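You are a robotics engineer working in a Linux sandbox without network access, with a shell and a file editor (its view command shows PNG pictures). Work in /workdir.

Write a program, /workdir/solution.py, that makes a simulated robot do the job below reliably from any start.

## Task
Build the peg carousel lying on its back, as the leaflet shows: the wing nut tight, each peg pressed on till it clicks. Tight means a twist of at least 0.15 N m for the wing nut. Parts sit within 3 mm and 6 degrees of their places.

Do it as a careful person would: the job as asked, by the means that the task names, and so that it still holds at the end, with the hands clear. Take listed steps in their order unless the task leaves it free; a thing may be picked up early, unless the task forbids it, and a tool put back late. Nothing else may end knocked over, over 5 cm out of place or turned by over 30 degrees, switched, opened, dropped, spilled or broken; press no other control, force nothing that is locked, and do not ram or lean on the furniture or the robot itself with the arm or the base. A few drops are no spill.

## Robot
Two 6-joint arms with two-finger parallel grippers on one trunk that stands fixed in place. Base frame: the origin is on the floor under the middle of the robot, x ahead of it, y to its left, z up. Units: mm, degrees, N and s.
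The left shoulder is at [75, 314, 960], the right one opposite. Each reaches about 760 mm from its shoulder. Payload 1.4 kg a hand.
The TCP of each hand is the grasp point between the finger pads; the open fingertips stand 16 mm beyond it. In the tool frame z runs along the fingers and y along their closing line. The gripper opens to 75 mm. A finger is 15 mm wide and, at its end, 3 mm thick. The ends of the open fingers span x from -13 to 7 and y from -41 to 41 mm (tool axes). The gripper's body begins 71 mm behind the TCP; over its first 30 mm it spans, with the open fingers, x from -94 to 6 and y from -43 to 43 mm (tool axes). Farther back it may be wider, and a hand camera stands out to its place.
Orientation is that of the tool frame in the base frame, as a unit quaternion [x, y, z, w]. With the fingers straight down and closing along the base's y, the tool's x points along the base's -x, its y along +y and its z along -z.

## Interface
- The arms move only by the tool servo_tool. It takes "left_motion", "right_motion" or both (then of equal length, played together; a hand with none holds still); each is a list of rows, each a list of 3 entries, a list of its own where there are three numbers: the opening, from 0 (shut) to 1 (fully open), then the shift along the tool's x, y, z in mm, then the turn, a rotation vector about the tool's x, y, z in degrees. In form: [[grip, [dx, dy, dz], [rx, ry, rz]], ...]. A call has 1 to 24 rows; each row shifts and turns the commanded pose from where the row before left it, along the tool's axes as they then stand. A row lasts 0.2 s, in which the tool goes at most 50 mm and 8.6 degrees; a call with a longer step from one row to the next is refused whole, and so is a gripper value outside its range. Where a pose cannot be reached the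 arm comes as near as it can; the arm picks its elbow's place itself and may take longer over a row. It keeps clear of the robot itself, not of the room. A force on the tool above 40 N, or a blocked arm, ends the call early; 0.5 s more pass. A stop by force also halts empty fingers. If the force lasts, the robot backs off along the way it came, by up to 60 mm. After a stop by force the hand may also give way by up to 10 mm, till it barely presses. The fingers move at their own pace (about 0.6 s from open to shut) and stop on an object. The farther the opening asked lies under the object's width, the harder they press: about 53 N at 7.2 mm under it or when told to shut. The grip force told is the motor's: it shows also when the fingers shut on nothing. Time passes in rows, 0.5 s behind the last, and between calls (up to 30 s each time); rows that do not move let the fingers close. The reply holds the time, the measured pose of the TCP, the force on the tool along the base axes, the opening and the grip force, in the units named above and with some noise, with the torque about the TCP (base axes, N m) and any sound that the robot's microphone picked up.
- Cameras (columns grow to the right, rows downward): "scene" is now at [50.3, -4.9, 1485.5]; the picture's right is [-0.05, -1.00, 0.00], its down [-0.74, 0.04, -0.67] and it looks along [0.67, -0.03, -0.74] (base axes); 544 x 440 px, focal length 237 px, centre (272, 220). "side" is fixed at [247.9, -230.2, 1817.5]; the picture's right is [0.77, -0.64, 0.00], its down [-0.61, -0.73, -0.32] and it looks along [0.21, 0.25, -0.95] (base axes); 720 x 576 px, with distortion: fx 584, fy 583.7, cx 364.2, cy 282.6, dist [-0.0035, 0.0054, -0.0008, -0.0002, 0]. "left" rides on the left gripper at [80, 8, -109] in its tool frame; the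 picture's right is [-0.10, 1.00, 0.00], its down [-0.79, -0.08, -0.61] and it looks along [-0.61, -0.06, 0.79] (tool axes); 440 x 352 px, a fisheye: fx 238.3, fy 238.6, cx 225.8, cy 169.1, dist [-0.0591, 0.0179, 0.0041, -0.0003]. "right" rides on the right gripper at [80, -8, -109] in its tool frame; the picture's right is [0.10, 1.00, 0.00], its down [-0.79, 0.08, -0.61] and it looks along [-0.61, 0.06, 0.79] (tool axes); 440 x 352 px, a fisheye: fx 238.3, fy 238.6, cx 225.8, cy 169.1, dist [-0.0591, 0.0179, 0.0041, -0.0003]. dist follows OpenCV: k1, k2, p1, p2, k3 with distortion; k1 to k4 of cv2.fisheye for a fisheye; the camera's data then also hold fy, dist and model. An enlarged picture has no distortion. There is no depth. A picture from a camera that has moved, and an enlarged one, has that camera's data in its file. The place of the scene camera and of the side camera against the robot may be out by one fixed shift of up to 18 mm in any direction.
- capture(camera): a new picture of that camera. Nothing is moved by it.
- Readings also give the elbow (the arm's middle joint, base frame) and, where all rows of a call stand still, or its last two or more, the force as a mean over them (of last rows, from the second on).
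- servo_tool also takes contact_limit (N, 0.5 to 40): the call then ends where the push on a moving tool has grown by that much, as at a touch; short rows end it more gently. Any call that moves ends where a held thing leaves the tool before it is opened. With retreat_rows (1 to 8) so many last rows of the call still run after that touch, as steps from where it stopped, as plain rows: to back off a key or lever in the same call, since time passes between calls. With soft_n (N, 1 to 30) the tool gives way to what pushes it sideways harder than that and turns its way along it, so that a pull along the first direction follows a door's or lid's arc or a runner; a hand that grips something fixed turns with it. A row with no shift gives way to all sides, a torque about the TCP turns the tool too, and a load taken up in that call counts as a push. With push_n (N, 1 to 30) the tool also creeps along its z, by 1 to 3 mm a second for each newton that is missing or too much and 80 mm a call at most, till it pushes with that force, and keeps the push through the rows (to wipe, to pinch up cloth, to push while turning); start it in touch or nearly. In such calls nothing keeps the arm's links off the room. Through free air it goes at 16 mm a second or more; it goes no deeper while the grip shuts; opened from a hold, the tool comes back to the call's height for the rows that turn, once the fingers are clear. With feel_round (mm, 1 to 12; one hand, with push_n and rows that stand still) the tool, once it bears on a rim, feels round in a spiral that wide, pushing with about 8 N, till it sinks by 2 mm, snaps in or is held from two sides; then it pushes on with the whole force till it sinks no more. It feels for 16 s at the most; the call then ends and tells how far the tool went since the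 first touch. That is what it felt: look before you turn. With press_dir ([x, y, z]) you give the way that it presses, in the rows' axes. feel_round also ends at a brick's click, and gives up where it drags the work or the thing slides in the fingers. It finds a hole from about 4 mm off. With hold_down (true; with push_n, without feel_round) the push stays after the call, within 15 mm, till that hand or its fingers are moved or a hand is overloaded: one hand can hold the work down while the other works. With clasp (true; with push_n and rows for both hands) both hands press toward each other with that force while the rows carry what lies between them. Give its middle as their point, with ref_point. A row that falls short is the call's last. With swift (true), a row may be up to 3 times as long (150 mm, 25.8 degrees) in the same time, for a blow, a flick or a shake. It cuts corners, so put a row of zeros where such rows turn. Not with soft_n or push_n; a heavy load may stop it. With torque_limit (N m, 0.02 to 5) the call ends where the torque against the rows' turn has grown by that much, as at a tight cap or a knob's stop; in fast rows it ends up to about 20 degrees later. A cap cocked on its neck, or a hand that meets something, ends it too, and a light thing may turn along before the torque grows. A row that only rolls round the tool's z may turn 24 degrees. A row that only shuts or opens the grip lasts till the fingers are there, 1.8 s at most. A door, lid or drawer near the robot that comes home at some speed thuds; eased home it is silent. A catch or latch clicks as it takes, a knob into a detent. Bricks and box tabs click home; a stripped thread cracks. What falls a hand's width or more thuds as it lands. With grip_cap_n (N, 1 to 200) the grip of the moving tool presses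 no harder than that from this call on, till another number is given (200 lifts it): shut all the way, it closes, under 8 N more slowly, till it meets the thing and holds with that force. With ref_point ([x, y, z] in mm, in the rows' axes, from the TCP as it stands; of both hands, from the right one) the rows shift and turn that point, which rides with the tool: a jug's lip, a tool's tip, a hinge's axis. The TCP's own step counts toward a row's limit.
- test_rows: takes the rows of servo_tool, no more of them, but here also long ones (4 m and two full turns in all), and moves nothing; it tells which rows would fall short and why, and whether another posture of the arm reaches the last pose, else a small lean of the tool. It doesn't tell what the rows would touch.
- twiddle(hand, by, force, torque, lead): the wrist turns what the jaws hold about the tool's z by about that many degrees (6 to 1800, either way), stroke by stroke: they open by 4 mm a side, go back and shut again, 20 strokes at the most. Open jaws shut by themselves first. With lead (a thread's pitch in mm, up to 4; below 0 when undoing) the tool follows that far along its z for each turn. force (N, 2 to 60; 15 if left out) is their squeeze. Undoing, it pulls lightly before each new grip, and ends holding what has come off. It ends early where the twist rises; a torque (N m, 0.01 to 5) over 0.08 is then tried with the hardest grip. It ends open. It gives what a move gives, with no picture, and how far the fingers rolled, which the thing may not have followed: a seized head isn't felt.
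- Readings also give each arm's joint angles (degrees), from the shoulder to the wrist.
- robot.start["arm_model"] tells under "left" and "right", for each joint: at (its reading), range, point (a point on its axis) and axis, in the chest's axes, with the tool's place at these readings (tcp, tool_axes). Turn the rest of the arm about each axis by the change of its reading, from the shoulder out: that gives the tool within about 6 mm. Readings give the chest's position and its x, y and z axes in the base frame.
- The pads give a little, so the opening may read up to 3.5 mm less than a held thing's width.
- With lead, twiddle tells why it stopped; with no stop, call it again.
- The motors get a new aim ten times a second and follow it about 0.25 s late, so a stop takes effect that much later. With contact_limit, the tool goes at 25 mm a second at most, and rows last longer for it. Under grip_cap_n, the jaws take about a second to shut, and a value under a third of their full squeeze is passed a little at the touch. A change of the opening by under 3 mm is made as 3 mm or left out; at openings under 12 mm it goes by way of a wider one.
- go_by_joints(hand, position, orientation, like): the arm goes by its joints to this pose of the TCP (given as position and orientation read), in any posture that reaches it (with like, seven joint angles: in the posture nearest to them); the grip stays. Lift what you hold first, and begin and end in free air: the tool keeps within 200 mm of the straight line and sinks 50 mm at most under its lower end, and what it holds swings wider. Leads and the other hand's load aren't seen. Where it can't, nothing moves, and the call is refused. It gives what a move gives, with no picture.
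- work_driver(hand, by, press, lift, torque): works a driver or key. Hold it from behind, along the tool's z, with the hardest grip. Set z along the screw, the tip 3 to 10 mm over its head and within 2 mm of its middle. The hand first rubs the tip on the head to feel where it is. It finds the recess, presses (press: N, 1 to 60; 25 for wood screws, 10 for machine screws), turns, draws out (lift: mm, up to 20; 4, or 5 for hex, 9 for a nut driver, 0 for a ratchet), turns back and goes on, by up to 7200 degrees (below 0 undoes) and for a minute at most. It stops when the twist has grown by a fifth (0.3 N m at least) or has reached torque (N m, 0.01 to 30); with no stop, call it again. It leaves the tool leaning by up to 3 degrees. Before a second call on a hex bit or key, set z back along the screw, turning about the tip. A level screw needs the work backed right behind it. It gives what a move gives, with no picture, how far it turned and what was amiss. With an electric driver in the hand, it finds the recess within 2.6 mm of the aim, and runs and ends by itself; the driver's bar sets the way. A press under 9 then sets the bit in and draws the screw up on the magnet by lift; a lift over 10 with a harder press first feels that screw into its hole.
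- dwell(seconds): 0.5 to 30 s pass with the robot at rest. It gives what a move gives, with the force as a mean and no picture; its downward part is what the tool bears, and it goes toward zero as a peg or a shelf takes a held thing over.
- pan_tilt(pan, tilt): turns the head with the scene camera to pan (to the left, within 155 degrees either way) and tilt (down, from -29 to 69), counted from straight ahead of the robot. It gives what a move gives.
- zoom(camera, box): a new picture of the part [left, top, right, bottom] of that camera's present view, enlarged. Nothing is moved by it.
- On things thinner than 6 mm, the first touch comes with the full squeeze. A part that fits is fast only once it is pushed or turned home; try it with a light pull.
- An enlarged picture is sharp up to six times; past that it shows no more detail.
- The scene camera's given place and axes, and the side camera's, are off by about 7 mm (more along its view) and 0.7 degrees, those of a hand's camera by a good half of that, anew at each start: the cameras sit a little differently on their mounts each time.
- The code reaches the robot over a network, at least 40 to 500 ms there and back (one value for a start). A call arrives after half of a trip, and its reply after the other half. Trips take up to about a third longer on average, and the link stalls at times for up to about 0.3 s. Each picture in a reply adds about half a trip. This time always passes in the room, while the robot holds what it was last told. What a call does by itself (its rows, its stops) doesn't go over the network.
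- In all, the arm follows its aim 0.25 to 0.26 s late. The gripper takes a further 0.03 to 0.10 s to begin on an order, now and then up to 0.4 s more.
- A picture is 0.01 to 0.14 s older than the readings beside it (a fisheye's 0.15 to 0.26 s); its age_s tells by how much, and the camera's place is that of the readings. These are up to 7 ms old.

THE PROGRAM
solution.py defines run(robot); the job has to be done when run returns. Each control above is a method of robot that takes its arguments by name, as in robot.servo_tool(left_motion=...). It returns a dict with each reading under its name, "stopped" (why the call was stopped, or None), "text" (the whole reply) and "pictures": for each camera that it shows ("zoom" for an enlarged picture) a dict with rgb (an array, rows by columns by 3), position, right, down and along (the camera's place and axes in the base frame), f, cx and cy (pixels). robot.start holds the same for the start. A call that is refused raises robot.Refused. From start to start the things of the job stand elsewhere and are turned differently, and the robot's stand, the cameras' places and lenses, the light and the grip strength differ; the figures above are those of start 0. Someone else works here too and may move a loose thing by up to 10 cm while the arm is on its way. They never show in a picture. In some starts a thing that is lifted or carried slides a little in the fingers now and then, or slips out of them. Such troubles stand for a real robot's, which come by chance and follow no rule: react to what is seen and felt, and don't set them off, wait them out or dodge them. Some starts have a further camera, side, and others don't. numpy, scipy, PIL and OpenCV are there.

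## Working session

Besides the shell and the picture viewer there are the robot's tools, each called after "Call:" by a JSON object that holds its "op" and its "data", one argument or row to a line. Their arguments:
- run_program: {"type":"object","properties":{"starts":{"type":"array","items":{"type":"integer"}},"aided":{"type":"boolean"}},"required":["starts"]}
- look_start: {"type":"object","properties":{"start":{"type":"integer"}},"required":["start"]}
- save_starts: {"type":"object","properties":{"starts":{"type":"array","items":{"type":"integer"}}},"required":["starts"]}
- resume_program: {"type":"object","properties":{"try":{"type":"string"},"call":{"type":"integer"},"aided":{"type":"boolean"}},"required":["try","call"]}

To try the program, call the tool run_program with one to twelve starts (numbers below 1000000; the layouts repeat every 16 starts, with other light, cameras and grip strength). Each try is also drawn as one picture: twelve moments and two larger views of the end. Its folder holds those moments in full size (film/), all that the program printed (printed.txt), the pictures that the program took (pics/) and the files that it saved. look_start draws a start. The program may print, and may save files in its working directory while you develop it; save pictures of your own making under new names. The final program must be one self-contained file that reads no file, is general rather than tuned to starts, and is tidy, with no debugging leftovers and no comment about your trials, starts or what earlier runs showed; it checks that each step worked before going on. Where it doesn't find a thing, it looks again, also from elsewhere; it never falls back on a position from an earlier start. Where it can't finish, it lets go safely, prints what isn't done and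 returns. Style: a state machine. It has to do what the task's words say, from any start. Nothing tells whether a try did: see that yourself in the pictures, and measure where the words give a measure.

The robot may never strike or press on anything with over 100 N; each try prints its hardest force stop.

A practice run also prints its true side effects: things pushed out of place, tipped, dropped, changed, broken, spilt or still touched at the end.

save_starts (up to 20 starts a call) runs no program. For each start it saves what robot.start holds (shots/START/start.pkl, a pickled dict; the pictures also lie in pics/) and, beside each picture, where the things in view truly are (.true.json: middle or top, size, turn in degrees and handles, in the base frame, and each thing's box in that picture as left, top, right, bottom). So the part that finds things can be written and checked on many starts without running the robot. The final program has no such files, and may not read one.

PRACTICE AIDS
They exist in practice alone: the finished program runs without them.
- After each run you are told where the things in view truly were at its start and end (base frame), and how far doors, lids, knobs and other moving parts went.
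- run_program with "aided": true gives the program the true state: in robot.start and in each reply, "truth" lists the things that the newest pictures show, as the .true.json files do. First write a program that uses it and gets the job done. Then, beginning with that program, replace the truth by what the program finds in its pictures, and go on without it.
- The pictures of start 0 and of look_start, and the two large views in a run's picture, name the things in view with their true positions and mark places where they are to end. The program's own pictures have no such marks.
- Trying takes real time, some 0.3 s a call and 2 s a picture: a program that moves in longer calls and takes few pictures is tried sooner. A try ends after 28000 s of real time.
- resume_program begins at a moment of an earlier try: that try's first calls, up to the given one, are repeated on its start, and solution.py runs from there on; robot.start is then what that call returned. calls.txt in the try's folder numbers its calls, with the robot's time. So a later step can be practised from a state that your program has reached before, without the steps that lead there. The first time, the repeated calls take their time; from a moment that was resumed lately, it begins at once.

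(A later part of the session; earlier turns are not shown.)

```bash
cd /workdir && cat src/d_view.py src/e_kin.py
```

```text
# ---------------------------------------------------------------------------------------------
# Pictures, and fitting shapes to their edges
# ---------------------------------------------------------------------------------------------
class View:
    """A picture without distortion, with the pose of its camera."""

    def __init__(self, picture, camera=None):
        self.rgb = np.ascontiguousarray(picture["rgb"][..., :3], np.float32)
        self.f = picture["f"]
        self.centre = np.array([picture["cx"], picture["cy"]]) - 0.5
        axes = np.array([picture["right"], picture["down"], picture["along"]]).T
        given = pose(picture["position"], Rotation.from_matrix(axes).as_matrix())
        self.camera = given if camera is None else camera
        self.size = np.array(self.rgb.shape[1::-1])
        self.screens = []

    def project(self, points):
        local = apply(inv(self.camera), points)
        return self.f * local[..., :2] / np.maximum(local[..., 2:], 1e-3) + self.centre

    def rays(self, pixels):
        pixels = np.asarray(pixels, float)
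        local = np.concatenate([(pixels - self.centre) / self.f, np.ones(pixels.shape[:-1] + (1,))], -1)
        return unit(local) @ self.camera[:3, :3].T

    def at_height(self, pixels, z):
        rays, eye = self.rays(pixels), self.camera[:3, 3]
        return eye + rays * (z - eye[2]) / np.minimum(rays[..., 2:], -1e-3)

    def contains(self, pixels, margin=0):
        return np.all((pixels >= margin) & (pixels <= self.size - 1 - margin), axis=-1)

    def sample(self, pixels, image=None):
        pixels = np.asarray(pixels, np.float32)
        return cv2.remap(self.rgb if image is None else image, pixels[..., 0], pixels[..., 1],
                         cv2.INTER_LINEAR, borderMode=cv2.BORDER_REPLICATE)


def zoom_box(lens, local, least=40):
    """The square part of a camera's whole picture that holds these points (in the camera's axes)."""
    sideways = np.linalg.norm(local[:, :2], axis=1) + 1e-9
    angle = np.minimum(np.arctan2(sideways, local[:, 2]), 1.2)
    if lens.get("model") == "fisheye":
        bent = angle * np.polyval(np.r_[lens["dist"][::-1], 1], angle ** 2)
    else:
        bent = np.tan(angle)
    pixels = lens["f"] * local[:, :2] * (bent / sideways)[:, None] + (lens["cx"], lens["cy"])
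    size = np.array(lens["rgb"].shape[1::-1])
    low, high = np.clip(pixels.min(0), 0, size), np.clip(pixels.max(0), 0, size)
    half = np.minimum(max((high - low).max(), least) / 2, size / 2)
    middle = np.clip((low + high) / 2, half, size - half)
    return [float(v) for v in np.r_[middle - half, middle + half]]


class Edges:
    """The visible edge points of a posed shape, with the contrast to be expected across each."""

    def __init__(self, view, shape, T, others=(), outline_only=False, most=700):
        eye = apply(inv(T), view.camera[:3, 3])
        point, along, n1, n2 = shape.edges.transpose(1, 0, 2)
        front1, front2 = ((unit(eye - point) * n).sum(1) > 0 for n in (n1, n2))
        sharp = (n1 * n2).sum(1) < 0.9
        keep = (front1 != front2) | (front1 & sharp & (not outline_only))
        keep &= view.contains(view.project(apply(T, point)), 4)
        index = np.flatnonzero(keep)
        index = index[np.linspace(0, len(index) - 1, min(len(index), 2 * most)).astype(int)]
        point, along, is_rim = point[index], along[index], shape.is_rim[index]
        world = apply(T, point)
        pixel = view.project(world)
        tangent = view.project(apply(T, point + 0.1 * along)) - pixel
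        across = unit(tangent)[:, ::-1] * (1, -1)
        distance = np.linalg.norm(world - view.camera[:3, 3], axis=1)
        things = [(shape, T)] + list(others) + view.screens
        steps = np.array([0, -1, 1, -3, 3])[:, None, None]
        hits = cast_all(things, view.camera[:3, 3], view.rays((pixel + steps * across).reshape(-1, 2)))
        depth, normal, colour = (a.reshape((5, len(index)) + a.shape[1:]) for a in hits)
        seen = (depth[0] > distance - 0.4) & np.all(depth[3:] > distance - 6, axis=0)
        seen &= ~np.any(colour == HIDDEN, axis=0)
        seen &= np.linalg.norm(tangent, axis=1) > 0.025 * view.f / distance
        own = colour[1:3] == shape.colour
        outline = own[0] != own[1]
        crease = own[0] & own[1] & ((normal[1] * normal[2]).sum(1) < 0.9)
        light = normal[1:3, :, 2]
        self.weights = np.zeros((len(index), 3))
        self.signed = np.ones(len(index), bool)
        inward = np.where(own[1], 1.0, -1.0)
        if shape.colour in CHROMA:
            self.weights[outline] = np.outer(inward, CHROMA[shape.colour])[outline]
        elif shape.colour == BLACK:
            self.weights[outline] = -inward[outline, None] / 3
            crease[:] = False
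        else:
            self.weights[outline] = inward[outline, None] / 3
            self.signed[outline] = np.where(own[1], light[1], light[0])[outline] > 0.6
        self.weights[crease] = np.where(light[1] > light[0], 1.0, -1.0)[crease, None] / 3
        self.signed[crease] = np.abs(light[1] - light[0])[crease] > 0.2
        to_top = view.project(apply(T, point - 0.1 * n2[index] * (1, 1, 0))) - pixel
        self.weights[is_rim] = np.sign((to_top * across).sum(1))[is_rim, None] / 3
        self.signed[is_rim] = True
        use = seen & (outline | ((crease | is_rim) & (not outline_only)))
        self.point, self.along = point[use], along[use]
        self.weights, self.signed, self.outline = self.weights[use], self.signed[use], outline[use]

    def locate(self, view, T):
        pixel = view.project(apply(T, self.point))
        tangent = unit(view.project(apply(T, self.point + 0.1 * self.along)) - pixel)
        return pixel, tangent, tangent[:, ::-1] * (1, -1)

    def search(self, view, T, reach):
        """Where the picture has its best fitting edge across each point, and how strong it is."""
        pixel, tangent, across = self.locate(view, T)
        step = 0.5 if reach < 8 else 1.0
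        offsets = np.arange(-reach - 3, reach + 3.01, step)
        line = pixel[:, None] + offsets[:, None] * across[:, None]
        rgb = sum(view.sample(line + k * tangent[:, None]) for k in (-1.3, 0, 1.3)) / 3
        slope = ndimage.gaussian_filter1d(np.einsum("nkc,nc->nk", rgb, self.weights),
                                          0.9 / step, axis=1, order=1) / step
        slope = np.where(self.signed[:, None], slope, np.abs(slope))
        contrast = slope / (ndimage.uniform_filter1d(rgb.mean(2), int(5 / step), axis=1) + 25)
        peak = (slope > np.roll(slope, 1, 1)) & (slope >= np.roll(slope, -1, 1)) & (np.abs(offsets) <= reach)
        merit = peak * np.sqrt(np.clip(contrast, 0, 0.1)) * np.exp(-(offsets / reach) ** 2)
        best = np.clip(merit.argmax(1), 1, len(offsets) - 2)
        rows = np.arange(len(best))
        before, at, after = (slope[rows, best + k] for k in (-1, 0, 1))
        fine = np.clip(0.5 * (before - after) / np.minimum(before - 2 * at + after, -1e-6), -1, 1)
        strength = np.where(merit[rows, best] > 0, np.clip((contrast[rows, best] - 0.006) / 0.03, 0, 1), 0)
        return pixel + (offsets[best] + fine * step)[:, None] * across, across, strength


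class Fit:
    """A fitted pose, with the number of edge points in view and the share that the picture has."""

    def __init__(self, T, count=0, share=0.0, spread=None):
        self.T, self.count, self.share = T, count, share
        self.spread = np.eye(6) * 1e4 if spread is None else spread

    def good(self, share=0.55, count=40):
        return self.share >= share and self.count >= count

    def merit(self):
        return self.share * self.count / (self.count + 20)


def fit_shape(view, shape, start, slack, others=(), reaches=(16, 8, 4, 3, 2.5), prior=None):
    """Moves a shape from `start` till its edges lie on those of the picture.

    `slack` is how far it may stray from the prior: mm along, then degrees about, its own axes."""
    T = start.copy()
    prior = start if prior is None else prior
    stiffness = np.diag(np.r_[1 / np.square(slack), 4.0])
    for reach in reaches:
        edges = Edges(view, shape, T, others, outline_only=reach > 6 and shape.colour in CHROMA)
        if len(edges.point) < 12:
            return Fit(T)
        bright = edges.signed * np.sign(edges.weights.sum(1).round(3))
        bleed = 0.0
        for _ in range(2):
            target, across, strength = edges.search(view, T, reach)
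            for narrowing in (1.0, 0.7, 0.5, 0.5):
                local = apply(inv(view.camera) @ T, edges.point)
                pixel = view.f * local[:, :2] / local[:, 2:] + view.centre
                miss = ((target - pixel) * across).sum(1) - bleed * bright
                pull = np.c_[across, -(across * local[:, :2]).sum(1) / local[:, 2]] * view.f / local[:, 2:]
                pull = pull @ view.camera[:3, :3].T @ T[:3, :3]
                J = np.c_[pull, np.radians(np.cross(edges.point, pull)), bright]
                weight = strength * np.clip(1 - (miss / (reach * narrowing * 1.3)) ** 2, 0, 1) ** 2
                weight = weight / (0.35 * reach) ** 2 * min(1.0, 150 / len(miss))
                off = inv(prior) @ T
                H = J.T @ (J * weight[:, None]) + stiffness
                move = np.linalg.solve(H, J.T @ (weight * miss)
                                       - stiffness @ np.r_[off[:3, 3], rotvec(off), bleed])
                T = T @ pose(move[:3], rot(move[3:6]))
                bleed += move[6]
    found = (np.abs(miss) < 1.3) & (strength > 0.1)
    return Fit(T, len(found), found.mean(), np.linalg.inv(H)[:6, :6])


def search_shape(view, shape, guess, radius, turns=(0,), rises=(0,), others=(), keep=3):
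    """The likeliest poses of a shape that is shifted sideways from `guess` and turned about the vertical."""
    middle = apply(guess, shape.middle)
    scale = view.f / np.linalg.norm(middle - view.camera[:3, 3])
    blur = max(1.5 * scale, 1.2)
    smooth = cv2.GaussianBlur(view.rgb, (0, 0), blur)
    tone = smooth @ np.float32(CHROMA.get(shape.colour, (1 / 3, 1 / 3, 1 / 3)))
    slope = np.dstack(np.gradient(tone)[::-1]) * blur / (smooth.mean(2, keepdims=True) + 25)
    slope = np.float32(slope / (np.linalg.norm(slope, axis=2, keepdims=True) + 0.03))
    slope[[0, -1]] = slope[:, [0, -1]] = 0
    steps = np.arange(-radius, radius + 0.1, 2.0)
    grid = np.array([(x, y, 0) for x in steps for y in steps if np.hypot(x, y) <= radius + 0.1])
    found = []
    for turn, rise in itertools.product(turns, rises):
        T = pose(middle + rise * UP, rot(turn * UP)) @ pose(-middle) @ guess
        edges = Edges(view, shape, T, others, outline_only=shape.colour in CHROMA, most=130)
        if len(edges.point) < 10:
            continue
        across = edges.locate(view, T)[2]
        sign = np.sign(edges.weights @ CHROMA.get(shape.colour, (1, 1, 1)))
        pixels = view.project(apply(T, edges.point) + grid[:, None])
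        response = (view.sample(pixels, slope) * across).sum(2) * sign
        score = np.where(edges.signed, response, 0.7 * np.abs(response)).sum(1) / (len(sign) + 10)
        for _ in range(keep):
            best = score.argmax()
            found.append((score[best], shifted(T, grid[best])))
            score[np.linalg.norm(grid - grid[best], axis=1) < 8] = -1
    chosen = []
    for score, T in sorted(found, key=lambda item: -item[0]):
        if len(chosen) < keep and all(shape.distance(T, other) > 6 for other in chosen):
            chosen.append(T)
    return chosen


def find_shape(view, shape, guess, radius, others=(), turns=(0,)):
    """The best fit of a shape that is thought to stand within a radius of `guess`."""
    starts = [guess]
    if radius > 4:
        starts = search_shape(view, shape, guess, radius, turns, (-8, 0, 8) if radius > 20 else (0,), others)
    best = Fit(guess)
    for start in starts:
        if not best.good(0.8):
            best = max(best, fit_shape(view, shape, start, (10, 10, 10, 4, 4, 8), others), key=Fit.merit)
    return best


# ---------------------------------------------------------------------------------------------
# Kinematics. Joints: swing, shoulder, elbow, wrist pitch, wrist yaw, roll
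# ---------------------------------------------------------------------------------------------
SHOULDER_Z, SHOULDER_OUT, UPPER_ARM, FOREARM, WRIST_LINK = 960.0, 20.0, 263.9, 252.3, 74.0
WRIST_TO_TCP = np.array([44.1, 0.0, 166.3])
JOINT_LOW = np.array([-140.0, -88.0, 14.0, -74.2, -88.0, -118.0])
JOINT_HIGH = np.array([140.0, 118.0, 161.0, 101.7, 88.0, 118.0])


class Chain:
    def __init__(self, base):
        self.base = np.array([base[0], base[1], SHOULDER_Z])

    def forward(self, q):
        a = np.radians(np.cumsum(q[1:4]))
        links = np.array([UPPER_ARM, FOREARM, WRIST_LINK])
        swing = about(2, q[0])
        R = swing @ about(1, q[1:4].sum()) @ about(0, q[4]) @ about(2, q[5])
        wrist = self.base + swing @ (SHOULDER_OUT + links @ np.sin(a), 0, links @ np.cos(a))
        return pose(wrist + R @ WRIST_TO_TCP, R)

    def inverse(self, T):
        """The joint angles for a pose; the elbow comes out negative where it is out of reach."""
        x, y, z = T[:3, 3] - T[:3, :3] @ WRIST_TO_TCP - self.base
        swing = np.degrees(np.arctan2(y, x))
        R = about(2, -swing) @ T[:3, :3]
        pitch = np.arctan2(R[0, 2], R[2, 2]) % (2 * np.pi)
        out = np.hypot(x, y) - SHOULDER_OUT - WRIST_LINK * np.sin(pitch)
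        up = z - WRIST_LINK * np.cos(pitch)
        cosine = (out ** 2 + up ** 2 - UPPER_ARM ** 2 - FOREARM ** 2) / (2 * UPPER_ARM * FOREARM)
        elbow = np.arccos(max(cosine, -1)) if cosine <= 1 else -np.arccosh(cosine)
        shoulder = np.arctan2(out, up) - np.arctan2(FOREARM * np.sin(elbow), UPPER_ARM + FOREARM * np.cos(elbow))
        return np.r_[swing, np.degrees([shoulder, elbow, pitch - shoulder - elbow,
                                        np.arcsin(np.clip(-R[1, 2], -1, 1)), np.arctan2(R[1, 0], R[1, 1])])]

    def levers(self, q, point):
        """For a degree of each joint: how a point of the tool shifts, and how the tool turns."""
        T = self.forward(q)
        moved = [self.forward(q + 0.1 * step) for step in np.eye(6)]
        return np.array([np.r_[apply(M, point) - apply(T, point), rotvec(M @ inv(T))] for M in moved]).T / 0.1

    def margin(self, T):
        """How many degrees the tightest joint has to spare at this pose."""
        q = self.inverse(T)
        return min((q - JOINT_LOW).min(), (JOINT_HIGH - q).min())

    def within_reach(self, T, margin=8.0):
        """The pose itself, or else the same place with the fingers leaning outward as far as needed."""
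        outward = unit((T[:3, 3] - self.base) * (1, 1, 0))
        options = [pose(T[:3, 3], rot(np.cross(outward, UP) * lean) @ T[:3, :3]) for lean in range(0, 70, 3)]
        return max(options, key=lambda option: min(self.margin(option), margin))
```

```bash
cd /workdir && cat src/f_hand.py src/g_find.py
```

```text
# ---------------------------------------------------------------------------------------------
# One arm with its gripper and camera. Its joints are soft, stick within a band round their
# aim, and read a few degrees off; `band` and `zero` hold what has been learned about that.
# ---------------------------------------------------------------------------------------------
FULL_OPENING = 75.0
FRICTION_BAND = np.array([0.3, 1.3, 0.8, 0.6, 0.7, 0.6])
STIFFNESS = np.radians([80.0, 80.0, 80.0, 10.0, 10.0, 10.0])
SHOULDER = np.eye(6)[1]
PARKED = np.array([55.0, 0.0, 100.0, 80.0, 0.0, 0.0])


class Trouble(Exception):
    """A step did not go as it should."""


class Hand:
    def __init__(self, robot, side):
        self.robot, self.side = robot, side
        self.chain = Chain(robot.start["arm_model"][side]["point"][0])
        self.lens = robot.start["pictures"][side]
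        self.zero = np.zeros(6)
        self.doubt = np.diag(np.square([0.3, 2.0, 2.0, 2.5, 2.0, 0.8]))
        self.band = np.array([FRICTION_BAND, FRICTION_BAND])
        self.note(robot.start)
        self.aim, self.aim_known = self.read, False
        self.levelled_at = self.joints
        self.opening = FULL_OPENING
        self.mount = inv(self.read) @ View(self.lens).camera
        self.mount_known = self.parked = False

    def note(self, reply):
        self.reply = reply
        self.read = pose(reply[self.side + "_position"],
                         Rotation.from_quat(reply[self.side + "_orientation"]).as_matrix())
        self.joints = self.chain.inverse(self.read)
        self.width = reply[self.side + "_width"]
        self.force = np.array(reply.get(self.side + "_mean force", reply[self.side + "_force"]))
        self.twist = reply[self.side + "_torque"][2]
        return reply

    @property
    def tool(self):
        """The best estimate of where the tool truly is."""
        return self.chain.forward(self.joints + self.zero)

    def command_for(self, goal):
        return self.chain.inverse(goal) - self.zero

    def send(self, targets, **options):
        """Plays joint targets, one row each."""
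        aims = [self.aim]
        for target in targets:
            last, aim = aims[-1], self.chain.forward(target)
            count = int(row_share(last, aim) / 0.95) + 1
            aims += [blend(last, aim, share) for share in np.arange(1, count + 1) / count]
        self.parked = False
        for first in range(0, len(aims) - 1, 24):
            way = aims[first:first + 25]
            steps = [inv(a) @ b for a, b in zip(way, way[1:])]
            rows = [[self.opening / FULL_OPENING, s[:3, 3].tolist(), rotvec(s).tolist()] for s in steps]
            reply = self.note(self.robot.servo_tool(**{self.side + "_motion": rows}, **options))
            self.aim = way[-1]
            log_call(self)  # dbg
            if reply["stopped"]:
                self.aim, self.aim_known = self.read, False
                raise Trouble(reply["stopped"])

    def move(self, commands, pace=0.7, load=None, **options):
        """Follows joint commands in short rows, aiming ahead of them by the friction and any load."""
        steps = [self.joints]
        for command in np.clip(commands, JOINT_LOW, JOINT_HIGH):
            for count in itertools.count(1):
                between = np.linspace(steps[-1], command, count + 1)
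                way = [self.chain.forward(q) for q in between]
                if all(row_share(a, b) < pace for a, b in zip(way, way[1:])):
                    break
            steps += list(between[1:])
        lead, targets = np.zeros(6), []
        for last, step in zip(steps, steps[1:]):
            lead = np.clip(lead + 4 * (step - last), -FRICTION_BAND, FRICTION_BAND)
            targets.append(step + lead + (self.give(step, *load) if load else 0))
        self.send(targets + [targets[-1], targets[-1] - lead], **options)

    def nudge(self, step):
        """Turns joints by small angles with a pulse that just overcomes their friction."""
        start, which = self.joints, (np.int32(step > 0), np.arange(6))
        pulse = start + step + np.sign(step) * self.band[which]
        self.send([pulse, pulse, start + step])
        short = np.sign(step) * (start + step - self.joints)
        self.band[which] = np.clip(self.band[which] + 0.5 * short, 0.3 * FRICTION_BAND, 2.2 * FRICTION_BAND)

    def steer(self, goal, tolerance, point=(0, 0, 0)):
        """Brings a point of the tool close to its goal, the last bit with the wrist alone.

        What is left is an error in the direction in which the shoulder moves the point."""
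        for _ in range(14):
            error = self.command_for(goal) - self.joints
            levers = self.chain.levers(self.joints, point)[:3]
            miss = apply(goal, point) - apply(self.tool, point)
            step = error * (np.abs(error) > (np.inf,) * 5 + (0.4 + tolerance / 2,))
            lower, step[3], step[4] = np.linalg.solve(levers[:, [1, 3, 4]], miss - levers @ step)
            lean = np.hypot((error - step)[1:4].sum() - lower, (error - step)[4])
            trace("  steer", miss, lower, lean, step[3:])  # dbg
            if lean > 0.8 + tolerance / 2 or abs(lower) > 0.22 + tolerance / 20:
                step = error * (np.abs(error) > (0.15, 0.15, 0.2, 0.3, 0.3, 0.4))
            elif np.linalg.norm(levers @ step) > tolerance or step[5]:
                step[3:5] *= np.linalg.norm(levers * step, axis=0)[3:5] > tolerance / 2
            else:
                break
            self.nudge(step)

    def relax(self):
        """Aims at where the joints are, so that the tool neither presses nor pulls."""
        self.send([self.joints])

    def give(self, joints, point, force, twist=(0, 0, 0)):
        """How far the joints must be aimed past their places for the tool to exert this load."""
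        levers = self.chain.levers(joints, point)
        return (force @ levers[:3] / np.radians(1000) + twist @ levers[3:]) / STIFFNESS

    def grip(self, opening, **options):
        self.opening = min(opening, FULL_OPENING)
        self.send([self.chain.inverse(self.aim)] * 2, **options)

    def line(self, *goals):
        """Joint commands for straight moves through these poses."""
        commands = []
        for start, goal in zip((self.tool,) + goals, goals):
            count = int(row_share(start, goal) / 0.6) + 1
            commands += [self.command_for(blend(start, goal, share)) for share in np.arange(1, count + 1) / count]
        return commands

    def raised(self, T, height):
        return self.chain.within_reach(shifted(T, UP * max(0.0, height - T[2, 3])))

    def rise(self, height):
        """Joint commands that go straight up, the fingers leaning only as late as the reach demands."""
        start = self.tool
        return self.line(*(self.raised(start, z) for z in np.linspace(start[2, 3], max(height, start[2, 3]), 4)))

    def route(self, goal, height):
        """Joint commands that go up to a height, across by the joints, and down to the goal."""
        commands = self.rise(height)
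        down = [self.command_for(self.raised(goal, z)) for z in np.linspace(max(height, goal[2, 3]), goal[2, 3], 4)]
        for q in np.linspace(commands[-1], down[0], int(np.abs(down[0] - commands[-1]).max() / 15) + 2)[1:]:
            commands.append(self.command_for(self.raised(self.chain.forward(q + self.zero), height)))
        return commands + down[1:]

    def park(self, height):
        """Moves the open hand aside and makes its commanded pose known again."""
        if self.parked:
            return
        joints = PARKED * (np.sign(self.chain.base[1]), 1, 1, 1, 1, 1)
        self.move(self.route(self.chain.forward(joints), height))
        if not self.aim_known:
            place = self.chain.forward(joints)
            self.note(self.robot.go_by_joints(hand=self.side, position=place[:3, 3].tolist(),
                                              orientation=Rotation.from_matrix(place[:3, :3]).as_quat().tolist()))
            self.aim, self.aim_known = place, True
        if self.width < FULL_OPENING - 2:
            self.grip(FULL_OPENING)
        self.parked = True

    def look(self, points):
        """An enlarged picture that holds these points."""
        camera = self.tool @ self.mount
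        reply = self.robot.zoom(camera=self.side, box=zoom_box(self.lens, apply(inv(camera), points)))
        view = View(reply["pictures"]["zoom"], camera)
        view.screens = [(PALM, self.tool)] + [(finger, self.tool @ pose((0, side * self.width / 2, 0)))
                                              for side, finger in FINGERS.items()]
        return view

    def find_fingers(self):
        """Corrects the camera's place on the hand by where its picture shows the open fingers."""
        view = self.look(apply(self.tool, [(6, y, z) for y in (-55, 55) for z in (30, -45)]))
        view.screens = []
        fit = fit_shape(view, OPEN_FINGERS, self.tool, (4, 4, 4, 0.3, 0.3, 0.3), reaches=(30, 20, 12, 8, 5, 3))
        if fit.good(0.6):
            self.mount, self.mount_known = inv(fit.T) @ view.camera, fit.share > 0.8
        trace("mount", self.mount[:3, 3], fit.share)  # dbg

    def level_by(self, fit, z):
        """Learns the joints' zero errors from a fitted part that is known to stand upright at height z."""
        seen = inv(self.tool) @ fit.T

        def misfit(zero):
            T = self.chain.forward(self.joints + zero) @ seen
            return np.r_[T[2, 3] - z, np.degrees(T[:2, 2])]

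        R = fit.T[:3, :3]
        pick = np.zeros((3, 6))
        pick[0, :3], pick[1, 3:], pick[2, 3:] = R[2], R[1], -R[0]
        noise = 3 * pick @ fit.spread @ pick.T + np.diag(np.square([0.4, 0.25, 0.25]))
        moved = min(np.abs(self.joints - self.levelled_at).max() / 40, 1.0)
        self.doubt += np.diag(np.square([0.0, 0.3, 0.3, 0.4, 0.3, 0.1])) * moved
        J = np.array([misfit(self.zero + step) - misfit(self.zero) for step in np.eye(6)]).T
        gain = self.doubt @ J.T @ np.linalg.inv(J @ self.doubt @ J.T + noise)
        self.zero = self.zero - gain @ misfit(self.zero)
        self.doubt = (np.eye(6) - gain @ J) @ self.doubt
        self.levelled_at = self.joints
        return self.tool @ seen


def row_share(a, b):
    """How much of the longest row of servo_tool the step from pose a to pose b takes."""
    step = inv(a) @ b
    turn = np.degrees(np.arccos(np.clip((np.trace(step[:3, :3]) - 1) / 2, -1, 1)))
    return max(np.linalg.norm(step[:3, 3]) / 50, turn / 8.6)


# ---------------------------------------------------------------------------------------------
# Finding things in a picture without knowing where they are
# ---------------------------------------------------------------------------------------------
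WORK_AREA = ((130.0, 720.0), (-620.0, 620.0))
TRAY_HALF = 133.0
CELL = 2.0


def plan_of(view, z, image):
    """A picture redrawn from above at height z: its values, where it has any, and the cells' places."""
    x, y = np.meshgrid(*(np.arange(low, high, CELL) for low, high in WORK_AREA), indexing="ij")
    places = np.dstack([x, y, np.full(x.shape, z)])
    pixels = view.project(places)
    inside = view.contains(pixels, 2)
    window = ndimage.find_objects(inside.astype(int))
    window = window[0] if window else (slice(0, 4), slice(0, 4))
    return view.sample(pixels[window], np.float32(image)), inside[window], places[window]


def peaks(score, least, spacing, most):
    score = score.copy()
    rows, columns = np.indices(score.shape)
    for _ in range(most):
        best = np.unravel_index(score.argmax(), score.shape)
        if score[best] < least:
            return
        yield best
        score[np.hypot(rows - best[0], columns - best[1]) < spacing / CELL] = -np.inf


def find_rectangles(view, z, half, lighter, yaws, least, spacing, most):
    """Poses of rectangles at height z that are lighter, or else darker, than what is round them."""
    light, inside, places = plan_of(view, z, np.log(cv2.GaussianBlur(view.rgb.mean(2), (0, 0), 0.7) + 20))
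    slopes = np.array(np.gradient(cv2.GaussianBlur(light, (0, 0), 0.8))) * inside
    slopes /= np.linalg.norm(slopes, axis=0) + 0.03
    reach = int(np.hypot(*half) / CELL) + 3
    offsets = np.dstack(np.mgrid[-reach:reach + 1, -reach:reach + 1]) * CELL
    scores = []
    for yaw in yaws:
        body = np.clip((half - np.abs(offsets @ about(2, yaw)[:2, :2])).min(2) / CELL + 0.5, 0, 1)
        outline = np.array(np.gradient(body))
        outline /= np.linalg.norm(outline, axis=0).sum() * (1 if lighter else -1)
        scores.append(sum(cv2.filter2D(np.float32(s), -1, np.float32(o), borderType=cv2.BORDER_CONSTANT)
                          for s, o in zip(slopes, outline)))
    return [flat(*places[cell], yaws[np.argmax([s[cell] for s in scores])])
            for cell in peaks(np.max(scores, axis=0), least, spacing, most)]


def find_trays(view):
    return find_rectangles(view, TABLE_Z + 10, (TRAY_HALF, TRAY_HALF), False, np.arange(0, 90, 3), 0.2, 260, 2)


def find_table_edge(view):
    """How far ahead the light table top begins."""
    light, inside, places = plan_of(view, TABLE_Z, np.log(view.rgb.mean(2) + 20))
    middle = np.abs(places[0, :, 1]) < 160
    profile = np.median(light[:, middle], axis=1)
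    level = np.percentile(profile[inside[:, middle].all(1) & (places[:, 0, 0] > 380)], 70)
    on_top = ndimage.binary_opening(ndimage.binary_closing(profile > level - 0.45, np.ones(2)), np.ones(30))
    return places[on_top.argmax(), 0, 0]


def colour_mask(view, colour):
    smooth = cv2.GaussianBlur(view.rgb, (0, 0), 0.8)
    lit = smooth[smooth.mean(2) >= np.median(smooth.mean(2))]
    smooth /= np.median(lit / (lit.mean(1, keepdims=True) + 1), axis=0)
    chroma = smooth - smooth.mean(2, keepdims=True)
    tint = chroma @ unit(CHROMA[colour])
    return (tint > 0.09 * (smooth.mean(2) + 40)) & (tint > 0.85 * np.linalg.norm(chroma, axis=2))


def seeds(view, shape):
    """Places that look like this kind of part, each with the ways it may be turned."""
    if shape is ARM:
        bars = find_rectangles(view, TRAY_Z + ARM_TOP, (56.0, 7.0), True, np.arange(0, 180, 5), 0.2, 24, 9)
        return [(T[:3, 3], yaw_of(T) + np.array([0, 180])) for T in bars]
    size, least, most, yaws = {HUB: (20, 0.1, 3, range(0, 60, 12)), DISC: (12, 0.3, 4, [0]),
                               NUT: (7, 0.2, 5, range(0, 180, 20)), PEG: (10, 0.15, 9, range(0, 180, 30))}[shape]
    mask, inside, places = plan_of(view, TRAY_Z + shape.middle[2], colour_mask(view, shape.colour))
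    density = np.subtract(*(cv2.GaussianBlur(mask, (0, 0), k * size / CELL) for k in (1, 3))) * inside
    tops = np.where(density >= ndimage.maximum_filter(density, 5), density, 0)
    return [(places[cell], yaws) for cell in peaks(tops, least, 2.5 * size, most)]


def face_hook(view, hub):
    """Of the six turns in which the hub's body looks alike, the one that has the hook where it is."""
    mask = np.float32(cv2.dilate(np.uint8(colour_mask(view, TEAL)), np.ones((3, 3))))
    options = [hub @ flat(0, 0, 0, yaw) for yaw in range(0, 360, 60)]
    shank = np.outer(np.arange(48, 72, 2), heading(HOOK_YAW)) + 3 * UP
    shares = view.sample([view.project(apply(T, shank)) for T in options], mask).mean(1)
    return options[shares.argmax()] if np.diff(np.sort(shares))[-1] > 0.3 else None


def spot(views, shape, wanted, floor_at, others=()):
    """The upright parts of one kind that the pictures show best, besides the `others`."""
    found = []
    for view, place, yaws in ((view, *seed) for view in views for seed in seeds(view, getattr(shape, "bare", shape))):
        sure = [fit for fit in found if fit.good(0.8)]
        if len(sure) >= wanted:
            break
        taken = [apply(T, shape.middle) for T in [fit.T for fit in sure] + [T for s, T in others if s is shape]]
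        if any(np.linalg.norm((place - other)[:2]) < 20 for other in taken):
            continue
        guess = flat(place[0], place[1], floor_at(place), 0) @ pose(-shape.middle * (1, 1, 0))
        around = list(others) + [(shape, fit.T) for fit in sure]
        starts = search_shape(view, shape, guess, 14, yaws, others=around, keep=2)
        fits = [fit_shape(view, shape, T, (8, 8, 3, 1.5, 1.5, 20), around, reaches=(6, 4, 3, 2.5)) for T in starts]
        best = max(fits, key=lambda fit: fit.share, default=Fit(guess))
        if best.good() and all(np.linalg.norm((apply(best.T, shape.middle) - other)[:2]) > 14 for other in taken):
            found.append(best)
    chosen = []
    for fit in sorted(found, key=lambda fit: -fit.share):
        if all(np.linalg.norm(apply(fit.T, shape.middle) - apply(T, shape.middle)) > 14 for T in chosen):
            chosen.append(fit.T)
    trace("spot", shape.colour, sorted(round(float(fit.share), 2) for fit in found))  # dbg
    return chosen[:wanted]
```

```bash
cd /workdir && cat src/h_plan.py src/i_table.py
```

```text
# ---------------------------------------------------------------------------------------------
# The leaflet's steps, and the choice of grasps
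# ---------------------------------------------------------------------------------------------
class Kind:
    """How one kind of part is handled.

    `pinch` is the point of the part that goes between the pads, `depth` how far beyond the TCP it
    lies then. `entry` is the part's height over its seat when it first touches the pin or stud."""

    def __init__(self, name, shape, side, pinch, depth, yaws, width, opening, period,
                 entry=0.0, tolerance=0.0, play=(4, 1, 4, 1, 4, 1), rolls=(0,), pitches=(0, 8, 16, 22, 28, 34)):
        self.name, self.shape, self.side, self.width, self.opening = name, shape, side, width, opening
        self.period, self.entry, self.tolerance, self.play = period, entry, tolerance, play
        self.grasps = [[pose(pinch, tool_turn(yaw, pitch, r)) @ pose((0, 0, -depth)) for r in (roll, 0)]
                       + [0.1 * abs(pitch) + 0.3 * abs(roll)]
                       for yaw in yaws for pitch in pitches for roll in rolls]

    def variants(self, T):
        """The poses that are as good as this one."""
        return [T @ flat(0, 0, 0, yaw) for yaw in range(0, 360, self.period)]


ALL_ROUND = range(0, 360, 15)
HUBS = Kind("hub", HUB, "left", (0, 0, 32), 6.0, ALL_ROUND, 7.8, 36, 360, pitches=(0, 10, 20, 30, 38))
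CAROUSELS = None
ARMS = Kind("arm", ARM, "left", (33, 0, 11), 10.0, [0], 13.8, 29, 360, PIN_TOP - ARM_UNDERSIDE, 0.9,
            rolls=(0, -6, 6, -12, 12, -18, 18))
DISCS = Kind("disc", DISC, "right", (0, 0, 5), 11.5, ALL_ROUND, 54.5, 75, 30, CENTRE_STUD_TOP - ARM_TOP, 1.8,
             play=(4, 4, 4, 3, 3, 1), pitches=(0, 8, 14, 18, 21, 24, 27, 30))
NUTS = Kind("wing nut", NUT, "right", (0, 0, 16), 9.0, (90, 270), 42.0, 68, 30,
            CENTRE_STUD_TOP - ARM_TOP - DISC_TOP, 1.0, play=(1, 4, 4, 4, 2, 6), pitches=(10, 14, 18, 20, 22, 24, 27, 30))
PEGS = Kind("peg", PEG, "right", (0, 0, 52), 4.0, (0, 180), 12.2, 44, 180, ARM_STUD_TOP - ARM_TOP, 0.9,
            rolls=(0, -6, 6, -12, 12))


class Step:
    """One part's place in the carousel, in the hub's frame, and the step whose part carries it."""

    def __init__(self, kind, seat, carrier=None):
        self.kind, self.seat, self.place, self.carrier = kind, seat, seat, carrier
        self.done, self.tries = False, 0


def leaflet_steps():
    arms = [Step(ARMS, flat(0, 0, 0, slot) @ pose((PIN_RADIUS, 0, 0))) for slot in SLOT_ORDER]
    middle = [Step(DISCS, pose((0, 0, ARM_TOP))), Step(NUTS, pose((0, 0, ARM_TOP + DISC_TOP)))]
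    return arms + middle + [Step(PEGS, arm.seat @ pose((ARM_STUD, 0, ARM_TOP)), arm) for arm in arms]


def block(low, high):
    return Solid(list(itertools.product(*zip(low, high))), HIDDEN, spacing=100)


HAND_BODY = [block((-94, -58, -105), (8, 58, -59)), block((-82, -38, -200), (-6, 38, -105)),
             block((66, -24, -136), (104, 24, -98)), block((-6, -16, -132), (70, 16, -112))]
BARE_FINGERS = {side: finger_shape(side, HIDDEN) for side in (-1, 1)}
TRUNK = np.array([(x, y, z) for x, z in ((165, 800), (165, 850), (165, 895), (115, 895))
                  for y in range(-400, 401, 25)], float)


def obstacles(things):
    return np.vstack([TRUNK] + [apply(T, shape.outline) for shape, T in things])


def clearance(T, opening, points):
    """About how far the hand at this pose stays from the points and, but for its fingers, the trays."""
    local = apply(inv(T), points)
    local = local[np.linalg.norm(local - (0, 0, -70), axis=1) < 180]
    gaps = [apply(T, solid.corners)[:, 2].min() - TABLE_Z - 13 for solid in HAND_BODY]
    for solids, y in [(HAND_BODY, 0)] + [(BARE_FINGERS[side], side * opening / 2) for side in (-1, 1)]:
        gaps += [((local - (0, y, 0)) @ solid.planes[:, :3].T + solid.planes[:, 3]).max(1).min(initial=99)
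                 for solid in solids]
    return min(gaps)


def strain(hand, T, opening=0.0, points=None):
    """0 for an easy pose, more for one near the arm's limits or near other things, inf for no pose."""
    margin = hand.chain.margin(T)
    if margin < 6:
        return np.inf
    gap = 20 if points is None else clearance(T, opening, points)
    return np.inf if gap < 2 else 0.3 * max(0, 22 - margin) + 0.6 * max(0, 10 - gap)


def choose_grasp(hand, kind, part, seats, points, seat_points=None):
    """The easiest way to take a part and put it in one of the seats: cost, grasp, pose in the hand."""
    best = (np.inf, None, None)
    for grasp, square, cost in sorted(kind.grasps, key=lambda option: option[2]):
        if cost < best[0] and np.isfinite(strain(hand, part @ grasp)):
            cost += strain(hand, part @ grasp, kind.opening, points)
            if cost < best[0]:
                cost += min(strain(hand, seat @ square, kind.width + 12, seat_points) for seat in seats)
                best = min(best, (cost, grasp, inv(square)), key=lambda option: option[0])
    return best


def seat_cost(hand, kind, seat):
    """How hard it is for a hand to bring a part to this seat."""
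    best = np.inf
    for grasp, square, cost in kind.grasps:
        if cost < best and np.array_equal(grasp, square):
            best = min(best, cost + strain(hand, seat @ square))
    return best


def hub_way(start, site, turn, count):
    return [flat(*(start[:3, 3] + share * (site - start[:3, 3])), yaw_of(start) + share * turn)
            for share in np.linspace(0, 1, count)]


def overhang(hub, arms, edge):
    """How far the feet of these arms come too near to the table's edge."""
    return max([0.0] + [edge + 6 - apply(hub @ arm.seat, (ARM_STUD, 0, 0))[0] for arm in arms])


def choose_shift(hands, movers, table, kind, site):
    """Which hand takes the hub, how, and by how much it turns it so that the next seats are in reach."""
    steps = table.pending(table.pending()[0].kind)
    worker = hands[steps[0].kind.side]
    arms = [step for step in table.steps if step.kind is ARMS]
    mounted = [step for step in arms if step.done]
    points = obstacles(table.strewn() + [thing for thing in table.built() if thing[0] is PEG])
    options = []
    for turn in range(-180, 181, 5):
        way = hub_way(table.hub, site, turn, 12)
        costs = [seat_cost(worker, step.kind, way[-1] @ step.seat) for step in steps[:4 if steps[0] in arms else 6]]
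        cost = np.minimum(costs, 12).sum() + 10 * (min(costs if steps[0].carrier else costs[:1]) > 5) + abs(turn) / 200
        if mounted:
            swept = max(overhang(hub, mounted, table.edge) for hub in way[2:])
            cost += abs(turn) / 100 + overhang(way[-1], arms, table.edge) + swept * (1.0 if kind is HUBS else 0.1)
        options.append((cost, turn))
    best = (np.inf, None, None, None)
    for cost, turn in sorted(options):
        way = hub_way(table.hub, site, turn, 5 if mounted else 2)
        for hand, (grasp, _, extra) in itertools.product(movers, kind.grasps):
            total = cost + extra + (hand is not worker)
            for hub, near in [(hub, None) for hub in way] + [(way[0], points), (way[-1], points)]:
                if total < best[0]:
                    total += strain(hand, hub @ grasp, kind.opening, near) / 2
            best = min(best, (total, hand, grasp, turn), key=lambda option: option[0])
    if best[1] is None:
        raise Trouble("the hub is out of reach")
    return best[1:]


def tray_gap(trays, places):
    """How far places lie outside the nearest tray; below zero on a tray."""
    gaps = [np.full(np.shape(places)[:-1], 999.0)]
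    for tray in trays:
        out = np.abs(apply(inv(tray), places)[..., :2]) - TRAY_HALF
        gaps.append(np.linalg.norm(np.maximum(out, 0), axis=-1) + np.minimum(out.max(-1), 0))
    return np.min(gaps, axis=0)


def choose_site(hands, trays, edge, parts):
    """A place for the hub with room for the whole carousel, as near to both arms as can be."""
    places = np.array([(x, y, TABLE_Z) for x in np.arange(max(edge + 112, 330), 600, 3) for y in range(-261, 262, 3)])
    room = tray_gap(trays, places)
    for part in parts:
        room = np.minimum(room, np.linalg.norm(places[:, :2] - part[:2], axis=1) - 5)
    reach = np.max([np.linalg.norm((places - hand.chain.base)[:, :2], axis=1) for hand in hands], axis=0)
    cost = reach / 10 + np.maximum(0, reach - 440) ** 2 / 50 + 1.5 * np.maximum(0, edge + 138 - places[:, 0])
    return places[np.argmin(cost + 8 * np.maximum(0, 142 - room) + 0.6 * np.maximum(0, 165 - room))]


# ---------------------------------------------------------------------------------------------
# What is known of the things on the table
# ---------------------------------------------------------------------------------------------
class Part:
    def __init__(self, kind, T):
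        self.kind, self.T = kind, T


class Table:
    def __init__(self, robot):
        self.robot = robot
        self.steps = leaflet_steps()
        self.hub, self.loose, self.trays, self.edge = None, [], [], None
        self.scene_error = np.zeros(3)
        self.confirmed = set()

    def pending(self, kind=None):
        return [step for step in self.steps if not step.done and kind in (None, step.kind)]

    def riders(self, but=None):
        return [(step.kind.shape, step.place) for step in self.steps if step.done and step is not but]

    def carousel(self):
        return Loaded(HUB, self.riders())

    def built(self, but=None):
        return [(HUB, self.hub)] + [(shape, self.hub @ T) for shape, T in self.riders(but)]

    def strewn(self, but=None):
        return [(part.kind.shape, part.T) for part in self.loose if part is not but]

    def floor_at(self, place):
        return TRAY_Z if tray_gap(self.trays, place) < 0 else TABLE_Z

    def pictures(self):
        """From the head: the whole table, then its middle, left and right."""
        self.robot.pan_tilt(pan=0, tilt=58)
        lens = self.robot.capture(camera="scene")["pictures"]["scene"]
        camera = shifted(View(lens).camera, self.scene_error)
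        for area in (((120, 720), (-540, 540)), ((230, 690), (-210, 210)),
                     ((230, 690), (90, 500)), ((230, 690), (-500, -90))):
            corners = list(itertools.product(*area, (TABLE_Z, TABLE_Z + 60)))
            reply = self.robot.zoom(camera="scene", box=zoom_box(lens, apply(inv(camera), corners)))
            view = View(reply["pictures"]["zoom"])
            view.camera = shifted(view.camera, self.scene_error)
            yield view

    def survey(self):
        whole, middle, left, right = self.pictures()
        self.trays, self.edge = find_trays(whole), find_table_edge(whole)
        self.hub = self.find_hub([middle, left, right])
        self.loose, self.confirmed = [], set()
        for kind in (PEGS, DISCS, NUTS, ARMS):
            views = [left, middle, right] if kind is ARMS else [right, middle, left]
            found = spot(views, kind.shape, len(self.pending(kind)), self.floor_at, self.built() + self.strewn())
            self.loose += [Part(kind, upright(T, self.floor_at(apply(T, kind.shape.middle)))) for T in found]
        for view in (middle, left, right):  # dbg
            show(view, self.built() + self.strewn(), "survey", index=True)  # dbg

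    def find_hub(self, views):
        shape = HUB
        if self.riders():
            shape = Loaded(HUB, [(step.kind.shape, step.seat) for step in self.steps
                                 if step.kind is ARMS or step.done and step.kind is not PEGS])
        for view in views:
            for hub in spot([view], shape, 1, lambda place: TABLE_Z):
                hub = face_hook(view, hub)
                if hub is not None:
                    return upright(hub, TABLE_Z)
        raise Trouble("the hub is not to be seen")

    def correct(self, side, by):
        """Takes in how far a hand's camera has found a thing from where the head had seen it."""
        by = by * (1, 1, 0)
        if not self.confirmed:
            self.scene_error = np.clip(self.scene_error + by, -25, 25)
            self.hub, self.edge = shifted(self.hub, by), self.edge + by[0]
            self.trays = [shifted(tray, by) for tray in self.trays]
        for part in self.loose:
            if not self.confirmed or (side not in self.confirmed and part.kind.side == side):
                part.T = shifted(part.T, by)
        self.confirmed.add(side)
```

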